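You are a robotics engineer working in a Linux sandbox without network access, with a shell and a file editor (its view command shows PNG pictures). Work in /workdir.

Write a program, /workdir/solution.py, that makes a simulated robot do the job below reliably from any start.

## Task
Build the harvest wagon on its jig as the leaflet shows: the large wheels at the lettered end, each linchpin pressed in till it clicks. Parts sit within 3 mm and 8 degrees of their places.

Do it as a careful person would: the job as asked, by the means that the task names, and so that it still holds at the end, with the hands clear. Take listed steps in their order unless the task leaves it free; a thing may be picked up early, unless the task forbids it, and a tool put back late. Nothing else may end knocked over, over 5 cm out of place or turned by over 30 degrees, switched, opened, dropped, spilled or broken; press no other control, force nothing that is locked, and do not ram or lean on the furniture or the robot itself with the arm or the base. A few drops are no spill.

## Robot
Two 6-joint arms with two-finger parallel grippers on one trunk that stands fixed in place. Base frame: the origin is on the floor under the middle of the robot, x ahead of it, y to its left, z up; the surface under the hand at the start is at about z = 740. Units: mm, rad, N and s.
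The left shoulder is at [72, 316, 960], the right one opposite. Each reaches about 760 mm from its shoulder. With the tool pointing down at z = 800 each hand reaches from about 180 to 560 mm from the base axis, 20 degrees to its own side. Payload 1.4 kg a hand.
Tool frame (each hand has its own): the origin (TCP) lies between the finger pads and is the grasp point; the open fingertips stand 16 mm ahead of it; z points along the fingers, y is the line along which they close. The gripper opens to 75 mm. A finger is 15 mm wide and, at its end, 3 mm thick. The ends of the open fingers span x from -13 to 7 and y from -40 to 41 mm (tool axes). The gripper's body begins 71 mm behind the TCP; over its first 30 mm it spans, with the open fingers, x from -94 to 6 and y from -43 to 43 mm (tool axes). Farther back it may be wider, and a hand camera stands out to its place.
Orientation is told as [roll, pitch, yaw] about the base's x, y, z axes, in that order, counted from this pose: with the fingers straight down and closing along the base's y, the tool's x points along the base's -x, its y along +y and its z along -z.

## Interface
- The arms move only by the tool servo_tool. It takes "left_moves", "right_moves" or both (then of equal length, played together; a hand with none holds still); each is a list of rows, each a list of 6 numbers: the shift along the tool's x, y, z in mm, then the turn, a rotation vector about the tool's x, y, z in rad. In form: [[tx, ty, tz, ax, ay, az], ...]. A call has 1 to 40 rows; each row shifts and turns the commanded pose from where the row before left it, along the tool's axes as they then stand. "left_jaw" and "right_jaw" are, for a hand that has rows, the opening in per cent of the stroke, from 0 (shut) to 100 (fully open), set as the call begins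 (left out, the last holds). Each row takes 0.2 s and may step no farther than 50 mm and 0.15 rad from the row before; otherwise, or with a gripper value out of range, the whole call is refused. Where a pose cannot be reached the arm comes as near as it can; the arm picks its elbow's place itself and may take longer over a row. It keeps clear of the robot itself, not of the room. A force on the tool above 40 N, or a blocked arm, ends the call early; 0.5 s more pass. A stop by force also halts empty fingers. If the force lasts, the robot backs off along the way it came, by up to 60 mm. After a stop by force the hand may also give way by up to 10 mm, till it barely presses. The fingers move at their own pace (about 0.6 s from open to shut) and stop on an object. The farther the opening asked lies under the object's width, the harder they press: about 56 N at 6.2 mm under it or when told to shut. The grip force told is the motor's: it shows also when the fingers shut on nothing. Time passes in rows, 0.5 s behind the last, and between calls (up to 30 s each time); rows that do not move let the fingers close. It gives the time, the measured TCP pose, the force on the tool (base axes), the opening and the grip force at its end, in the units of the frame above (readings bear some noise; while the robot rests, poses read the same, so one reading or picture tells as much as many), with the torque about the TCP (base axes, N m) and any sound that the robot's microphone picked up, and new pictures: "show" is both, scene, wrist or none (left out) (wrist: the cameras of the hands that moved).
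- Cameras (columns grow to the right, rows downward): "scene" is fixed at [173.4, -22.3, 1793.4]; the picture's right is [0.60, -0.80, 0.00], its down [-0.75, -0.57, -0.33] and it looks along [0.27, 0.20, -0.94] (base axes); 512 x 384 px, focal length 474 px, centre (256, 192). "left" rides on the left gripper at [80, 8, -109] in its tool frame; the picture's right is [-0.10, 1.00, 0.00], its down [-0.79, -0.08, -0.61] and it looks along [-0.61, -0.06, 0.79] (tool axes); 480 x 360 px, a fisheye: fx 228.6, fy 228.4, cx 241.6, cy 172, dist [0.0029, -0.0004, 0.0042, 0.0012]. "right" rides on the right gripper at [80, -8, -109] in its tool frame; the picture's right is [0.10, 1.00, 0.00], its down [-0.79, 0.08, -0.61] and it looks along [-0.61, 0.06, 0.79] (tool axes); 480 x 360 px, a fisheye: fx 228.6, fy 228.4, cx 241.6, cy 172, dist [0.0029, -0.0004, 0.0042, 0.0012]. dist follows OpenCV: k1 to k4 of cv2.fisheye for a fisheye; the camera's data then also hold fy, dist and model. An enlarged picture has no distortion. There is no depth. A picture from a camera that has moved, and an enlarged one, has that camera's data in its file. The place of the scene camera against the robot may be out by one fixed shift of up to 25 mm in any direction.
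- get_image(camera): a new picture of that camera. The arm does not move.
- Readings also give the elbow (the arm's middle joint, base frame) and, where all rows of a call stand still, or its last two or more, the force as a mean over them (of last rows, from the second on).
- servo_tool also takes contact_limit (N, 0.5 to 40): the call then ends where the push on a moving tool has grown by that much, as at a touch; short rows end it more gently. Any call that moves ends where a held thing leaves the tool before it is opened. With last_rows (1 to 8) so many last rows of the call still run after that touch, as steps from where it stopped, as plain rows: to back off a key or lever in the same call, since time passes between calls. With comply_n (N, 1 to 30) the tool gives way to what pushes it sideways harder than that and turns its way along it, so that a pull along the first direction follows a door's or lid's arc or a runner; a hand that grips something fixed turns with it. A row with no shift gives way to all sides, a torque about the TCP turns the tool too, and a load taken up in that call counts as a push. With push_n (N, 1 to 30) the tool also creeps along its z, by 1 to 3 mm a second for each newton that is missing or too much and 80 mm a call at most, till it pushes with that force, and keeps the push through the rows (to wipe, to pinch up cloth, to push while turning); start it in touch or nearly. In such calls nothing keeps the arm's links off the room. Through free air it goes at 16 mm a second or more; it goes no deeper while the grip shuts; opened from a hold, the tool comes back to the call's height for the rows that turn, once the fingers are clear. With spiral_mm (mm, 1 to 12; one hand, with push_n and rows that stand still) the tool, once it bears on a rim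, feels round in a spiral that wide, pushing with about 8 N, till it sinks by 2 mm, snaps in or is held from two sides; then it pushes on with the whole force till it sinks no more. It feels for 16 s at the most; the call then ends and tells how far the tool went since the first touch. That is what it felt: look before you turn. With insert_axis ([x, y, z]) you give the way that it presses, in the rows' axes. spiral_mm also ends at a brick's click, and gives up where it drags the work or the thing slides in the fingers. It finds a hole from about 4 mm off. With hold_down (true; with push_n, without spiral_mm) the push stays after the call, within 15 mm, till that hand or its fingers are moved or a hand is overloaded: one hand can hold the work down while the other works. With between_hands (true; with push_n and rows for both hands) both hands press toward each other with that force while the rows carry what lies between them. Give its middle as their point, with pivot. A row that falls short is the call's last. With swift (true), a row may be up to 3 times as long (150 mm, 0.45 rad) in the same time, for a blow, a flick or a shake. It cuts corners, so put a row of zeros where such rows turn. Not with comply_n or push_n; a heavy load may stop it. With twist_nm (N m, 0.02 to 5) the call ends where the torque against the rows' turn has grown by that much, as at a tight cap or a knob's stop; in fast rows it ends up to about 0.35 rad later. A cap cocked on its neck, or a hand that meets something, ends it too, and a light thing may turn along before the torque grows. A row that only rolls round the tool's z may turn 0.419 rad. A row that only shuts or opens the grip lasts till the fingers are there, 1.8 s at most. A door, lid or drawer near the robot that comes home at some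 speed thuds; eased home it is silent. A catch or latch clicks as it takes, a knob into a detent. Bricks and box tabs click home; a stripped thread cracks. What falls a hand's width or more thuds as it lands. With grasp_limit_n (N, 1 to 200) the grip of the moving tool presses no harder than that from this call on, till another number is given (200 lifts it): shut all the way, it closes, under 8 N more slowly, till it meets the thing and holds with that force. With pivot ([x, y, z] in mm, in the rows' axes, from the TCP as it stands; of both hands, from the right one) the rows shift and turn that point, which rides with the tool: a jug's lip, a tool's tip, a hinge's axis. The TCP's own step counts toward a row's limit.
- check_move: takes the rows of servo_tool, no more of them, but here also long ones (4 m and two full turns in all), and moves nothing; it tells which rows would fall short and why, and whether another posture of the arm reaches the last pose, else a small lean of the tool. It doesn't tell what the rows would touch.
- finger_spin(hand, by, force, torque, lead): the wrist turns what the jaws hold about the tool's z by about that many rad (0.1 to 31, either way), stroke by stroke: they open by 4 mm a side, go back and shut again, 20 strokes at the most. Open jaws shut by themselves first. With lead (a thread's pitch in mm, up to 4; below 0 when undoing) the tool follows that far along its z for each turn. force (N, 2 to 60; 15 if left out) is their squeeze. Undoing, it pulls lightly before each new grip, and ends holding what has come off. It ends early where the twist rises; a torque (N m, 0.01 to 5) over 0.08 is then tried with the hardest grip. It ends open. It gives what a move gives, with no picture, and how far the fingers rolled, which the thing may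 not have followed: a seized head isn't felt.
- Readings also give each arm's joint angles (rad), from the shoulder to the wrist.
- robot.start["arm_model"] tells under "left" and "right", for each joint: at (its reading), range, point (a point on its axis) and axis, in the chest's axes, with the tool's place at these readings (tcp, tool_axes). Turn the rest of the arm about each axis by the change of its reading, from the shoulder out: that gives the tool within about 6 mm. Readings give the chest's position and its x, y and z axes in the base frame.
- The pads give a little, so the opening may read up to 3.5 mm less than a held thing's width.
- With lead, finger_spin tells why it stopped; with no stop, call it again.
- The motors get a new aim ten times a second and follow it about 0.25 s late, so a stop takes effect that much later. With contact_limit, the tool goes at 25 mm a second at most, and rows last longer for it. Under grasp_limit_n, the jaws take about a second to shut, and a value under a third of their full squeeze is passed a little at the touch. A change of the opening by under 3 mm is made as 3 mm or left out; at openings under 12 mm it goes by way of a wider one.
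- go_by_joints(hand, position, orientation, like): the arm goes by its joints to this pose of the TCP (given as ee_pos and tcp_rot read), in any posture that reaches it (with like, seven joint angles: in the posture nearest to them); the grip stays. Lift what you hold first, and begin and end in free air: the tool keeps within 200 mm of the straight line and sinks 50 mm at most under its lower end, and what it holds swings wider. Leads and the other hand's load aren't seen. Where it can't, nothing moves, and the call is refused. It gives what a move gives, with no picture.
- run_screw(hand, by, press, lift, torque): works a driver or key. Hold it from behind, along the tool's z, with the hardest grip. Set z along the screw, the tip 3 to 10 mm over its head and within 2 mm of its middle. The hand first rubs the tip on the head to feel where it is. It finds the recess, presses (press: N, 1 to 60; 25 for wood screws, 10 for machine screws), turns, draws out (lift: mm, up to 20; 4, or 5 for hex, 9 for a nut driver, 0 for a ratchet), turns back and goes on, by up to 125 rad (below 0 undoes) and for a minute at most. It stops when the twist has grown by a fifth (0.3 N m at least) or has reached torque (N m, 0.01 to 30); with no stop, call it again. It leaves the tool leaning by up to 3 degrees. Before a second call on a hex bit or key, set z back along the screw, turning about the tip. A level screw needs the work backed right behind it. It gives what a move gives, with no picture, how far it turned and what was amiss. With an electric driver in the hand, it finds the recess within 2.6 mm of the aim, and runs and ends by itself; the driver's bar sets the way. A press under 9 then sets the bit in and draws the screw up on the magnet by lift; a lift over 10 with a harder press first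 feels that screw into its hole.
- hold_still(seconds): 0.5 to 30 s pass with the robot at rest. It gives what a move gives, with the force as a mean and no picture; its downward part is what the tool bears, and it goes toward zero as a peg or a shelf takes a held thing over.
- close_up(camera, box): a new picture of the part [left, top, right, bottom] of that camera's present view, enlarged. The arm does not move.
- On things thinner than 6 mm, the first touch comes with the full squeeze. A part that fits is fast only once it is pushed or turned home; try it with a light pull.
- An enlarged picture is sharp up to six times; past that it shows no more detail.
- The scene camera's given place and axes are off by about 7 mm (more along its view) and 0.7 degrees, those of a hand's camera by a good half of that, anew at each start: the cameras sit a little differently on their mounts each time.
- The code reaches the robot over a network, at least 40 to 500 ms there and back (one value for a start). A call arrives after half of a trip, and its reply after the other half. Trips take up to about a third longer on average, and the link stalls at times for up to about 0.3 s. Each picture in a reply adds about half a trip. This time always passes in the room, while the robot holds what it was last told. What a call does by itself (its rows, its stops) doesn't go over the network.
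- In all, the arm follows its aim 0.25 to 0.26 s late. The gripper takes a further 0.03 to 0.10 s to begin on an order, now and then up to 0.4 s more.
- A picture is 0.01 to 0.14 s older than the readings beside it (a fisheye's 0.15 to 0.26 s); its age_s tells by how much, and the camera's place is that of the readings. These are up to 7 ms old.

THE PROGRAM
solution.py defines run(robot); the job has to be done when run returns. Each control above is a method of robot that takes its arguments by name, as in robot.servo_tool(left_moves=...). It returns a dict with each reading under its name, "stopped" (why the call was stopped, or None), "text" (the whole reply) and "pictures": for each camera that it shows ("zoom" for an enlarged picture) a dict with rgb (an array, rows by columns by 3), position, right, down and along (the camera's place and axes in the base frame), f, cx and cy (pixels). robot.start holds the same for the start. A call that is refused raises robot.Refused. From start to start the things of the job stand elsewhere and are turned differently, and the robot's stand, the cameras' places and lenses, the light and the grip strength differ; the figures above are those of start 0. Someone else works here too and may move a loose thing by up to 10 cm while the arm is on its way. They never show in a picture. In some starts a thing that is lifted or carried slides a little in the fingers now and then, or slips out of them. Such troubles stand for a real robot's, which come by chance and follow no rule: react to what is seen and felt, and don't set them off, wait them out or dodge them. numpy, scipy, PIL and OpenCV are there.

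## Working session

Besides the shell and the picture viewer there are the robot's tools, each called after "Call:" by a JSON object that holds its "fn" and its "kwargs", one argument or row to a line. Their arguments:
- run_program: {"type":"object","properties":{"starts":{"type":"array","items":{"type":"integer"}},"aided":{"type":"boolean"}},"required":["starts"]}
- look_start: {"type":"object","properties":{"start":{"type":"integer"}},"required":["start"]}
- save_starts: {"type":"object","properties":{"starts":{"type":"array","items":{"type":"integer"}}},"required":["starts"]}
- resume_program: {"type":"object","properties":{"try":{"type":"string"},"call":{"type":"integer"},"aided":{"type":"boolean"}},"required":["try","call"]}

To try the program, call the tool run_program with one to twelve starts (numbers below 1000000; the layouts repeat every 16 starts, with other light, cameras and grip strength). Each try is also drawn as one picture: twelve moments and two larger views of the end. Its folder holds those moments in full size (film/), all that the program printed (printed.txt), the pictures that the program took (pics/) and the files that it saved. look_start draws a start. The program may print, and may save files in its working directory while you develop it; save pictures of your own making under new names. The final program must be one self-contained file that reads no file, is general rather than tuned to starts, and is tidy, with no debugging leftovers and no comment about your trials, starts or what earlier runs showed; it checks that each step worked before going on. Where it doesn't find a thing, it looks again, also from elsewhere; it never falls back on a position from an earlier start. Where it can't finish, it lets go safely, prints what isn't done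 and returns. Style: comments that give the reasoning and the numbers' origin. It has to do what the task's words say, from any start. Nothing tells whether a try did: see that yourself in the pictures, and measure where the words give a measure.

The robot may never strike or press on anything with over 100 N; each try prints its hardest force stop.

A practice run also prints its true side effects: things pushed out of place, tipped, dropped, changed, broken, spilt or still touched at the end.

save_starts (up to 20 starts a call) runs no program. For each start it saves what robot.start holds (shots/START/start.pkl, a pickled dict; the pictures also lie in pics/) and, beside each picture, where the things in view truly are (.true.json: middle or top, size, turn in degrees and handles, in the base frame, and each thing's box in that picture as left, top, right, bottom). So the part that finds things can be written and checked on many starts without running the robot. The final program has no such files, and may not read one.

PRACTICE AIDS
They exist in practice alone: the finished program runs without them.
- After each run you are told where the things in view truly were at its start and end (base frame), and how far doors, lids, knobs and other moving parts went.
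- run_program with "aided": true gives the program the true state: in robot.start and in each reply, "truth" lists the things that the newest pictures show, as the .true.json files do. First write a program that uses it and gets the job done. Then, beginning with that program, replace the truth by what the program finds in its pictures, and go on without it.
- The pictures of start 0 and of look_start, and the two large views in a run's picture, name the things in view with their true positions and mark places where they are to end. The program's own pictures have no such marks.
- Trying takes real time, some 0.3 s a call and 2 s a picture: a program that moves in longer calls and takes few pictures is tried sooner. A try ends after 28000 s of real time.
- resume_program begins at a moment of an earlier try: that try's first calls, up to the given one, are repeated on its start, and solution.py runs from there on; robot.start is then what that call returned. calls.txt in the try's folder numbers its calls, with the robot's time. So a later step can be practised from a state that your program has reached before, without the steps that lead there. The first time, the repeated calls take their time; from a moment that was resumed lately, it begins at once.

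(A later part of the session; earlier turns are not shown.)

View /workdir/v/a.png

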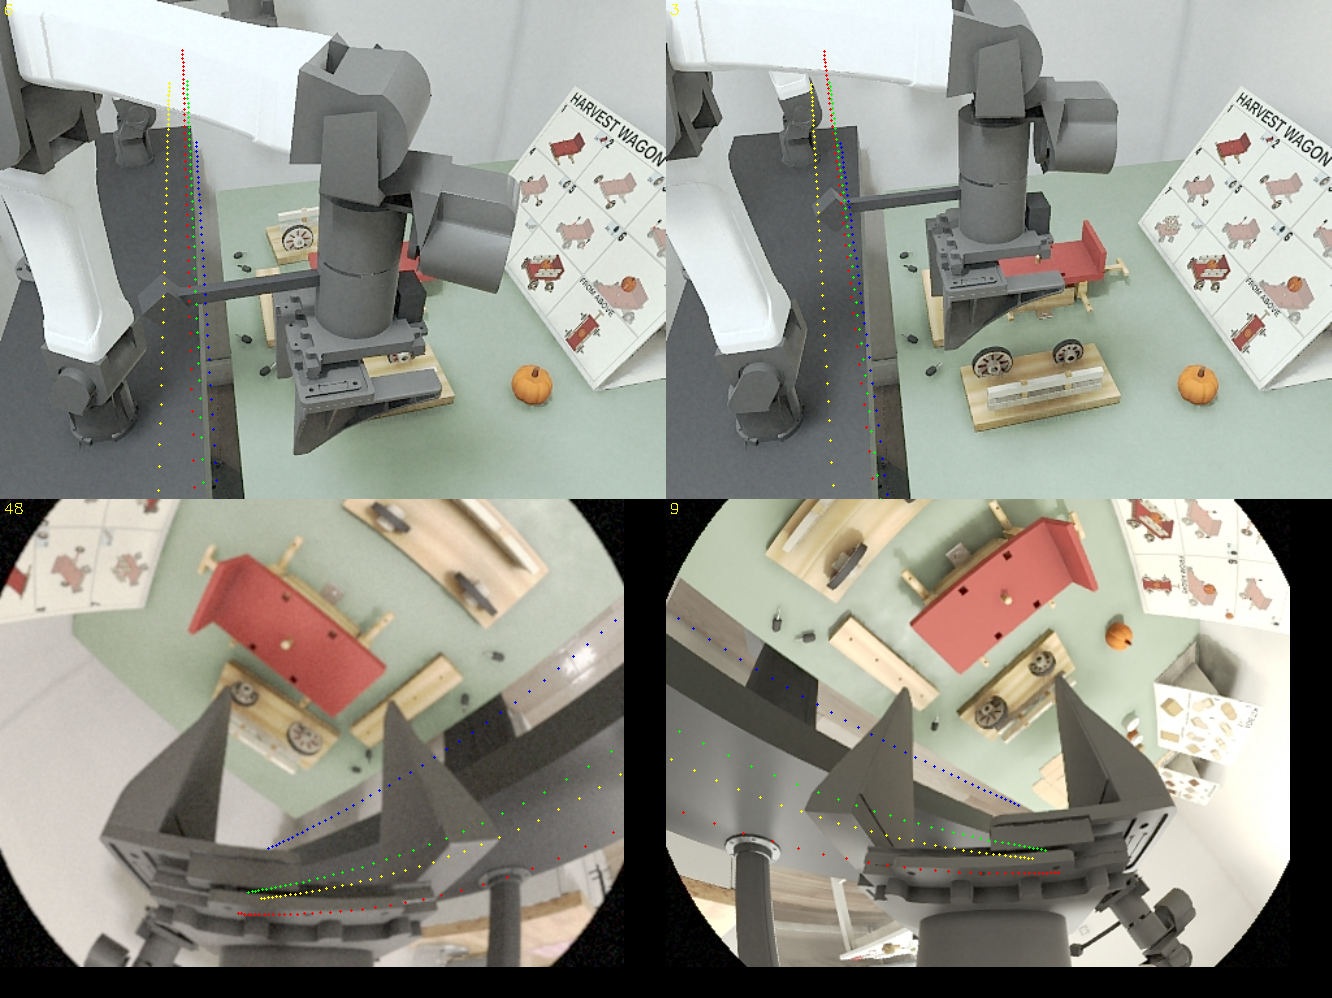

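```bash
cd /workdir; ls; wc -l src/*.py
```

```text
ba.py
build.py
cv.py
dev.py
devtail.py
e_blk.py
e_cal.py
e_fr.py
e_jig.py
e_job.py
e_prep.py
ed.py
exp_head.py
jl.py
lay.py
lg.sh
lm.py
mont.py
old
ov.py
pics
pk.py
pk2.py
runs
shots
solution.py
src
start0
t1.py
t10.py
t11.py
t12.py
t13.py
t14.py
t15.py
t16.py
t17.py
t18.py
t19.py
t2.py
t20.py
t21.py
t22.py
t23.py
t24.py
t3.py
t3.sh
t4.py
t5.py
t6.py
t7.py
t8.py
t9.py
truth.py
v
  251 src/cell.py
  230 src/hand.py
  324 src/job.py
  151 src/kin.py
  162 src/parts.py
  325 src/plan.py
  292 src/vis.py
 1735 total
```

```bash
cd /workdir; cat src/kin.py src/vis.py
```

```text
"""Builds the harvest wagon on its jig, in the leaflet's order: large wheels, their linchpins, small wheels, their
linchpins, pumpkin, stake sides.

The wagon fixes the world frame. Every part is a small solid model whose edges are fitted to the pictures, and the
fits of the wagon calibrate both arms. Grasps and paths are planned against these models; the last millimetres are
steered by the hand's camera, and each step is checked by eye, by touch or by ear. Units: mm, rad, N.
"""
import functools
import itertools

import cv2
import numpy as np
from scipy.sparse.csgraph import dijkstra
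from scipy.spatial import ConvexHull
from scipy.spatial.distance import cdist
from scipy.spatial.transform import Rotation


# ---------------------------------------------------------------------------------------------------- geometry

X, Y, Z = np.eye(3)
QUARTER = np.pi / 2
TABLE = 740.0                       # the table's top; the calibration takes up any difference
DOWN = np.diag([-1.0, 1.0, -1.0])   # the tool's axes at roll = pitch = yaw = 0


class Trouble(Exception):
    """A step did not go as planned; the caller looks again and tries anew."""


def length(v):
    return float(np.sqrt(np.dot(v, v)))


def unit(v):
    return np.asarray(v, float) / length(v)


def rot(v):
    angle = length(v)
    K = np.array([[0, -v[2], v[1]], [v[2], 0, -v[0]], [-v[1], v[0], 0]])
    if angle < 1e-9:
        return np.eye(3) + K
    return np.eye(3) + np.sin(angle) / angle * K + (1 - np.cos(angle)) / angle ** 2 * K @ K


def rotvec(R):
    return Rotation.from_matrix(R).as_rotvec()


def pose(R=np.eye(3), at=(0, 0, 0)):
    T = np.eye(4)
    T[:3, :3], T[:3, 3] = R, at
    return T


def shift(by):
    return pose(at=by)


def turn(axis, degrees):
    return pose(rot(axis * np.radians(degrees)))


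def inv(T):
    return pose(T[:3, :3].T, -T[:3, :3].T @ T[:3, 3])


def apply(T, points):
    """Points by one pose, or one point by a stack of poses."""
    return np.asarray(points, float) @ np.swapaxes(T[..., :3, :3], -1, -2) + T[..., :3, 3]


def motion(twist, centre):
    """The rigid motion that shifts `centre` by twist[:3] and turns about it by twist[3:]."""
    R = rot(twist[3:])
    return pose(R, centre + twist[:3] - R @ centre)


def twist_of(M, centre):
    return np.r_[apply(M, centre) - centre, rotvec(M[:3, :3])]


def between(A, B, mm, rad):
    """Poses on the straight way from A (left out) to B, at most mm and rad apart."""
    twist = twist_of(B @ inv(A), A[:3, 3])
    n = int(np.ceil(max(length(twist[:3]) / mm, length(twist[3:]) / rad, 1e-6)))
    return [motion(twist * (i + 1) / n, A[:3, 3]) @ A for i in range(n)]


def swing(a, b):
    """The shortest rotation that takes direction a to direction b."""
    axis = np.cross(a, b)
    return rot(axis / (length(axis) + 1e-12) * np.arctan2(length(axis), np.dot(a, b)))


# -------------------------------------------------------------------------------------------------- kinematics
# Link lengths and ranges are those of robot.start["arm_model"]. Its third joint is fixed and left out here.

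SHOULDER = {'left': np.array([60.0, 300.0, 960.0]), 'right': np.array([60.0, -300.0, 960.0])}
SENSE = {'left': np.array([-1, 1, 1, 1, -1, -1.0]), 'right': np.ones(6)}
UPPER_ARM, FOREARM, WRIST_LINK = 264.0, np.array([245.0, 0, 60]), 74.0
WRIST = np.array([44.0, 0, 166.3])  # from the wrist's centre to the TCP, in the tool's axes
# The ranges stop short of a straight elbow and of the wrist's two singular ends.
LOWEST = np.array([-1.9, -1.45, 0.42, -1.536, 0.25, -2.059])
HIGHEST = np.array([1.9, 2.0, 3.0, 1.536, 2.89, 2.059])


def chain(side, q):
    """A point on each joint's axis, the axes, and the tool's pose."""
    s = SENSE[side]
    R = rot(Z * q[0] * s[0])
    points, axes = [SHOULDER[side]], [Z * s[0]]
    for link, angle in (((20, 0, 0), q[1]), (UPPER_ARM * Z, q[2] - QUARTER), (FOREARM, q[3] - QUARTER)):
        points.append(points[-1] + R @ link)
        axes.append(R[:, 1])
        R = R @ rot(Y * angle)
    points += 2 * [points[-1] - WRIST_LINK * R[:, 2]]
    axes.append(-R[:, 0] * s[4])
    R = R @ rot(-X * s[4] * (q[4] - QUARTER))
    axes.append(-R[:, 2] * s[5])
    R = R @ rot(-Z * s[5] * q[5]) @ DOWN
    return np.array(points), np.array(axes), pose(R, points[-1] + R @ WRIST)


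def forward(side, q):
    return chain(side, q)[2]


def backward(side, T):
    """Joint angles (elbow up) for one pose or a stack of them; out of reach, the elbow comes out straight."""
    s = SENSE[side]
    x, y, z = np.moveaxis(T[..., :3, 3] - T[..., :3, :3] @ WRIST - SHOULDER[side], -1, 0)
    heading = np.arctan2(y, x)
    N, cos, sin = T[..., :3, :3] @ DOWN, np.cos(heading)[..., None], np.sin(heading)[..., None]
    ahead, across = cos * N[..., 0, :] + sin * N[..., 1, :], cos * N[..., 1, :] - sin * N[..., 0, :]
    pitch = np.arctan2(ahead[..., 2], N[..., 2, 2])
    roll = -np.arcsin(np.clip(across[..., 2], -1, 1))
    spin = np.arctan2(across[..., 0], across[..., 1])
    r, h = np.hypot(x, y) - 20 + WRIST_LINK * np.sin(pitch), z + WRIST_LINK * np.cos(pitch)
    fore = length(FOREARM)
    bend = np.arccos(np.clip((r * r + h * h - UPPER_ARM ** 2 - fore ** 2) / (2 * UPPER_ARM * fore), -1, 1))
    lift = np.arctan2(r, h) - np.arctan2(fore * np.sin(bend), UPPER_ARM + fore * np.cos(bend))
    elbow = bend + np.arctan2(FOREARM[2], FOREARM[0])
    flex = (pitch - lift - elbow + 2 * np.pi) % (2 * np.pi) - np.pi
    return np.stack([heading * s[0], lift, elbow, flex, QUARTER - roll * s[4], -spin * s[5]], -1)


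def room(q):
    """How far the joints are from the nearest end of their ranges."""
    return np.minimum(q - LOWEST, HIGHEST - q).min(-1)


# ------------------------------------------------------------------------------------------------ solid models

# The materials' colours in white light, as the cameras show them. No edge is sought beside 'unknown'.
COLOURS = dict(table=(150, 170, 145), red=(195, 62, 58), wood=(232, 195, 142), black=(56, 54, 58),
               white=(232, 226, 210), steel=(185, 185, 182), orange=(235, 125, 30), stem=(70, 42, 30),
               socket=(60, 16, 15), bore=(85, 55, 28), unknown=(150, 170, 145))
MATERIAL = {name: i for i, name in enumerate(COLOURS)}
RGB = np.array(list(COLOURS.values()), np.float32)
FAR = 30.0  # gaps wider than this are all the same to the planner


class Solid:
    """A convex lump: its planes serve for hiding and for distances, its edges for matching."""

    def __init__(self, points, material='unknown', weight=1.0):
        hull = ConvexHull(points)
        eq = hull.equations
        self.material, self.weight = MATERIAL[material], weight * (material != 'unknown')
        self.planes = eq[np.unique(np.round(eq, 4), axis=0, return_index=True)[1]]
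        self.triangles, self.corners = hull.points[hull.simplices], hull.points[hull.vertices]
        self.centre = self.corners.mean(0)
        self.radius = np.linalg.norm(self.corners - self.centre, axis=1).max()
        face, k = np.nonzero(hull.neighbors > np.arange(len(eq))[:, None])
        n1, n2 = eq[face, :3], eq[hull.neighbors[face, k], :3]
        bend = (n1 * n2).sum(1)
        real = bend < 0.99999
        self.a, self.b = (hull.points[hull.simplices[face, (k + i) % 3]][real] for i in (1, 2))
        self.n1, self.n2, self.crease = n1[real], n2[real], bend[real] < 0.8

    def skin(self, spacing):
        """Points all over the surface, about `spacing` apart, the corners among them."""
        points = [self.corners]
        for a, b, c in self.triangles:
            n = int(max(length(b - a), length(c - a), length(c - b)) / spacing * 1.5) + 1
            i, j = np.triu_indices(n + 1)
            points.append(a + np.outer(i, b - a) / n + np.outer(n - j, c - a) / n)
        points = np.vstack(points)
        return points[np.unique(np.round(points / spacing), axis=0, return_index=True)[1]]


class Shape(list):
    """Solids that move as one, with a ball round them all. A body is a (shape, pose) pair."""

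    def __init__(self, solids):
        super().__init__(solids)
        corners = np.vstack([s.corners for s in solids])
        self.centre = (corners.min(0) + corners.max(0)) / 2
        self.radius = np.linalg.norm(corners - self.centre, axis=1).max()


def box(x, y, z, *look):
    return Solid(list(itertools.product(x, y, z)), *look)


def lathe(profile, *look, place=np.eye(4), sides=32):
    """A turned shape about z from (height, radius) pairs; the polygon straddles the circle."""
    t = (np.arange(sides) + 0.5) * 2 * np.pi / sides
    ring = np.c_[np.cos(t), np.sin(t), 0 * t] * 2 / (1 + np.cos(np.pi / sides))
    return Solid(apply(place, np.vstack([ring * r + Z * h for h, r in profile])), *look)


def gap(balls, bodies):
    """The least distance between balls (rows of x, y, z, radius) and bodies; below zero they overlap."""
    least = FAR
    for shape, T in bodies:
        offset = balls[:, :3] - apply(T, shape.centre)
        near = balls[np.einsum('ij,ij->i', offset, offset) < (shape.radius + max(least, 0) + balls[:, 3]) ** 2]
        if not len(near):
            continue
        points = apply(inv(T), near[:, :3])
        for solid in shape:
            offset = points - solid.centre
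            i = np.einsum('ij,ij->i', offset, offset) < (solid.radius + max(least, 0) + near[:, 3]) ** 2
            if i.any():
                outside = (points[i] @ solid.planes[:, :3].T + solid.planes[:, 3]).max(1)
                least = min(least, (outside - near[i, 3]).min())
    return least


def carried(T, balls):
    return np.c_[apply(T, balls[:, :3]), balls[:, 3]]


def cast(bodies, eye, rays, floor=TABLE):
    """Distance, material and upward share of the normal where each ray from `eye` first meets something."""
    depth = np.where(rays[:, 2] < -1e-3, (floor - eye[2]) / np.minimum(rays[:, 2], -1e-3), 1e5)
    material, up = np.zeros(len(rays), int), np.ones(len(rays))

    def grazing(ball, origin, directions):
        v = ball.centre - origin
        return np.nonzero(v @ v - np.maximum(directions @ v, 0) ** 2 < ball.radius ** 2)[0]

    for shape, T in bodies:
        origin, directions = apply(inv(T), eye), rays @ T[:3, :3]
        if not len(grazing(shape, origin, directions)):
            continue
        for s in shape:
            near = grazing(s, origin, directions)
            if not len(near):
                continue
            slope = directions[near] @ s.planes[:, :3].T
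            t = -(s.planes[:, :3] @ origin + s.planes[:, 3]) / np.where(np.abs(slope) < 1e-9, 1e-9, slope)
            entries = np.where(slope < 0, t, -1e9)
            face, entry = entries.argmax(1), entries.max(1)
            hit = (entry < np.where(slope < 0, 1e9, t).min(1)) & (entry > 0) & (entry < depth[near])
            i = near[hit]
            depth[i], material[i], up[i] = entry[hit], s.material, s.planes[face[hit], :3] @ T[2, :3]
    return depth, material, up


# ---------------------------------------------------------------------------------- fitting models to pictures

def features(rgb):
    """Log brightness and two log colour ratios: exposure and colour cast only shift them."""
    r, g, b = np.moveaxis(np.log(rgb.astype(np.float32) + 14), -1, 0)
    return np.stack([0.17 * (r + g + b), 1.8 * (r - g), 0.9 * (g - b)], -1)


class Picture:
    """One picture with its lens. `told` is the camera's pose as given, `camera` the one believed."""

    def __init__(self, data, camera=None):
        self.colour = np.ascontiguousarray(data['rgb'], np.float32)
        self.size = np.array(self.colour.shape[1::-1])
        self.f = np.array([data['f'], data.get('fy', data['f'])])
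        self.c = np.array([data['cx'], data['cy']]) - 0.5   # array indices count from the first pixel's middle
        self.fisheye = data.get('model') == 'fisheye'
        if self.fisheye:
            self.angle = np.linspace(0, 2.0, 400)
            self.bent = self.angle * np.polyval(np.r_[data['dist'][::-1], 1], self.angle ** 2)
        axes = Rotation.from_matrix(np.array([data['right'], data['down'], data['along']]).T).as_matrix()
        self.told = pose(axes, data['position'])
        self.camera = self.told if camera is None else camera

    def project(self, points):
        p = (np.atleast_2d(points) - self.camera[:3, 3]) @ self.camera[:3, :3]
        if self.fisheye:
            r = np.hypot(p[:, 0], p[:, 1]) + 1e-9
            scale = np.interp(np.arctan2(r, p[:, 2]), self.angle, self.bent) / r
        else:
            scale = 1 / np.maximum(p[:, 2], 1.0)
        return self.c + self.f * p[:, :2] * scale[:, None]

    def rays(self, pixels):
        m = (np.atleast_2d(pixels) - self.c) / self.f
        r = np.hypot(m[:, 0], m[:, 1]) + 1e-9
        t = np.interp(r, self.bent, self.angle) if self.fisheye else np.arctan(r)
        return np.c_[m * (np.sin(t) / r)[:, None], np.cos(t)] @ self.camera[:3, :3].T

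    def scale(self, point):
        """Pixels for a millimetre at that point."""
        return self.f[0] / length(point - self.camera[:3, 3])

    def inside(self, pixels, margin=3):
        ok = ((pixels >= margin) & (pixels < self.size - margin)).all(-1)
        if self.fisheye:  # the lens's circle of light fades out at about one focal length from the middle
            ok &= np.linalg.norm(pixels - self.c, axis=-1) < self.f[0]
        return ok

    def sample(self, pixels, image=None):
        pixels = np.asarray(pixels, np.float32)
        return cv2.remap(self.colour if image is None else image, pixels[..., 0], pixels[..., 1], cv2.INTER_LINEAR,
                         borderMode=cv2.BORDER_REPLICATE)


def likeness(found, expected):
    """0 to 1: how well a colour step in a picture agrees with the expected one, in kind and in size."""
    dot = np.maximum((found * expected).sum(-1), 0)
    size = (expected ** 2).sum(-1)
    return np.tanh(2.2 * dot / size) * dot ** 2 / (size * (found ** 2).sum(-1) + 1e-6)


class Outline:
    """Points on the visible edges of a body, each with the colour step to expect there."""

    def __init__(self, picture, body, others, spacing):
        self.picture = picture
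        eye, (shape, T) = picture.camera[:3, 3], body
        origin = apply(inv(T), eye)
        A, B, weight = [], [], []
        for s in shape:
            if s.weight:
                front1, front2 = (((origin - s.a) * n).sum(1) > 0 for n in (s.n1, s.n2))
                use = (front1 != front2) | (front1 & s.crease)
                A.append(apply(T, s.a[use]))
                B.append(apply(T, s.b[use]))
                weight.append(np.full(use.sum(), s.weight))
        A, B, weight = np.vstack(A), np.vstack(B), np.concatenate(weight)
        spans = np.minimum(np.linalg.norm(picture.project(A) - picture.project(B), axis=1), 2000)
        ends = np.cumsum(spans)
        at = np.arange(spacing / 2, spans.sum() - 1e-6, spacing)
        edge = np.searchsorted(ends, at)
        P = B[edge] + (A - B)[edge] * ((ends[edge] - at) / spans[edge])[:, None]
        uv = picture.project(P)
        ok = picture.inside(uv) & ((P - eye) @ picture.camera[:3, 2] > 10)
        edge, P, uv = edge[ok], P[ok], uv[ok]
        tangent = picture.project(P + 1e-3 * (B - A)[edge]) - uv
        normal = tangent[:, ::-1] * (1, -1) / (np.linalg.norm(tangent, axis=1)[:, None] + 1e-12)
        probes = picture.rays(np.vstack([uv + k * normal for k in (0, -1.2, 1.2, -2.5, 2.5)]))
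        depth, material, up = (v.reshape(5, -1) for v in cast([body] + others, eye, probes))
        # The light comes from above, so upright faces are the darker ones.
        shaded = RGB[material[1:3]] * (0.7 + 0.3 * np.maximum(up[1:3], -0.3))[..., None]
        step = np.diff(features(shaded), axis=0)[0]
        size, distance = np.linalg.norm(step, axis=1), np.linalg.norm(P - eye, axis=1)
        ok = (depth[0] > distance - 0.4) & (size > 0.12) & (material != MATERIAL['unknown']).all(0)
        # An edge right beside another one can't be told from it.
        ok &= (depth[1:].min(0) > distance - 25) & (material[1] == material[3]) & (material[2] == material[4])
        self.points, self.pixels, self.normal, self.step = P[ok], uv[ok], normal[ok], step[ok]
        self.weight = (weight[edge] * np.where(material[1] == material[2], 0.3, 1) * np.minimum(size / 0.4, 1))[ok]

    def best_shift(self, reach):
        """The shift of the whole outline, within `reach` pixels, that agrees best; and how well it does."""
        grain = max(1.0, reach / 12)
        image = self.picture.colour if grain < 1.5 else cv2.GaussianBlur(self.picture.colour, (0, 0), 0.6 * grain)
        k = np.arange(-int(reach / grain), int(reach / grain) + 1) * grain
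        shifts = np.stack(np.meshgrid(k, k), -1).reshape(-1, 2)
        i = np.arange(0, len(self.pixels), len(self.pixels) // 150 + 1)
        at, across = self.pixels[i, None] + shifts, self.normal[i, None] * (0.8 + 0.7 * grain)
        found = features(self.picture.sample(at + across, image)) - features(self.picture.sample(at - across, image))
        score = self.weight[i] @ (likeness(found, self.step[i, None]) * self.picture.inside(at))
        best = np.argmax(score * (1 - 0.1 * (shifts ** 2).sum(1) / reach ** 2))
        return shifts[best], score[best] / self.weight[i].sum()

    def match(self, pixels, reach):
        """Seeks each point's edge along its normal: where it lies (`found`) and how `sure` that is."""
        s = np.arange(-reach - 3, reach + 3.1, 0.5)
        line = pixels[:, None] + s[:, None] * self.normal[:, None]
        along = self.normal[:, None, ::-1] * (1, -1)
        rgb = sum(self.picture.sample(line + k * along) for k in (-1.2, 0, 1.2)) / 3
        F = features(rgb)
        mid = np.arange(6, len(s) - 6)
        like = likeness(F[:, mid + 3] - F[:, mid - 3], self.step[:, None])
        sharp = np.maximum(((F[:, mid + 1] - F[:, mid - 1]) * self.step[:, None]).sum(-1), 0)
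        sharp /= sharp.max(1, initial=1e-6)[:, None]
        best = np.argmax(like * (0.6 + 0.4 * sharp) * (1 - 0.35 * (s[mid] / (reach + 0.5)) ** 2), 1)
        rows = np.arange(len(pixels))
        # Ratios lean toward the darker side, so the edge itself is placed by the plain colours.
        window = rgb[rows[:, None], mid[best][:, None] + np.arange(-6, 7)]
        slope = ((window[:, 2:] - window[:, :-2]) * (window[:, 10] - window[:, 2])[:, None]).sum(-1)
        slope = np.maximum(slope[:, 1:-1] - 0.4 * np.maximum(slope[:, 2:9].max(1), 0)[:, None], 0) + 1e-9
        place = s[mid[best]] + 0.5 * (slope @ np.arange(-4, 5)) / slope.sum(1)
        self.found = pixels + place[:, None] * self.normal
        self.sure = like[rows, best] * self.picture.inside(pixels)


class Fit:
    """Shifts and turns bodies as one, about `centre`, till their edges lie on those in the pictures.

    spread: how far off they may be, three shifts and three turns along `axes`, or an earlier fit's covariance.
    search: how far to look for them (mm). Gives `motion`, its `covariance`, the `agreement` (the share of the outline that was found) and `count`
    (how many points of it).
    """

    def __init__(self, pictures, bodies, others, centre, spread, axes=np.eye(3), search=0.0, rounds=(5, 3, 1.5)):
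        self.motion, self.agreement, self.count, self.expected = np.eye(4), 0.0, 0, 0
        basis = np.linalg.cholesky(spread) if np.ndim(spread) == 2 else np.kron(np.eye(2), axes) * spread
        self.covariance = basis @ basis.T
        radius = max(shape.radius for shape, _ in bodies)
        x = np.zeros(6)
        for n, reach in enumerate(rounds):
            now = [(shape, self.motion @ T) for shape, T in bodies]
            lines = [Outline(p, body, now[:i] + now[i + 1:] + others, np.clip(radius * p.scale(centre) / 12, 1.5, 4))
                     for p in pictures for i, body in enumerate(now)]
            self.lines = lines = [line for line in lines if len(line.points) >= 5]
            if not lines:
                return
            for line in lines:
                far = search * line.picture.scale(centre) if n == 0 else 0
                line.match(line.pixels + (line.best_shift(far)[0] if far > 2 else 0), reach)
                line.home = apply(inv(self.motion), line.points)
                line.unit = max(1.0, 0.28 * line.picture.scale(centre))   # the models are good to about 0.3 mm

            def misses(x):
                M = motion(basis @ x, centre)
                return np.concatenate([((line.picture.project(apply(M, line.home)) - line.found) * line.normal).sum(1)
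                                       / line.unit for line in lines])

            weight, sure = (np.concatenate([getattr(line, k) for line in lines]) for k in ('weight', 'sure'))
            r = misses(x)
            for soft in (max(4 * reach, np.abs(r).mean() * 2), reach, 0.5 * reach, max(0.25 * reach, 0.5)):
                J = np.array([misses(x + d) - r for d in 1e-3 * np.eye(6)]).T * 1e3
                # Neighbouring points err alike, so each counts as if it were good to 1.5 px only.
                w = weight * sure * (sure > 0.15) / (1 + (r / soft) ** 2) ** 2 / 1.5 ** 2
                normal = J.T @ (J * w[:, None]) + np.eye(6)
                x -= np.linalg.solve(normal, J.T @ (w * r) + x)
                r = misses(x)
            self.motion = motion(basis @ x, centre)
        good = (np.abs(r) < 1.2) & (sure > 0.25)
        self.agreement, self.count, self.expected = weight @ good / weight.sum(), int(good.sum()), len(good)
        self.covariance = basis @ np.linalg.inv(normal) @ basis.T
```

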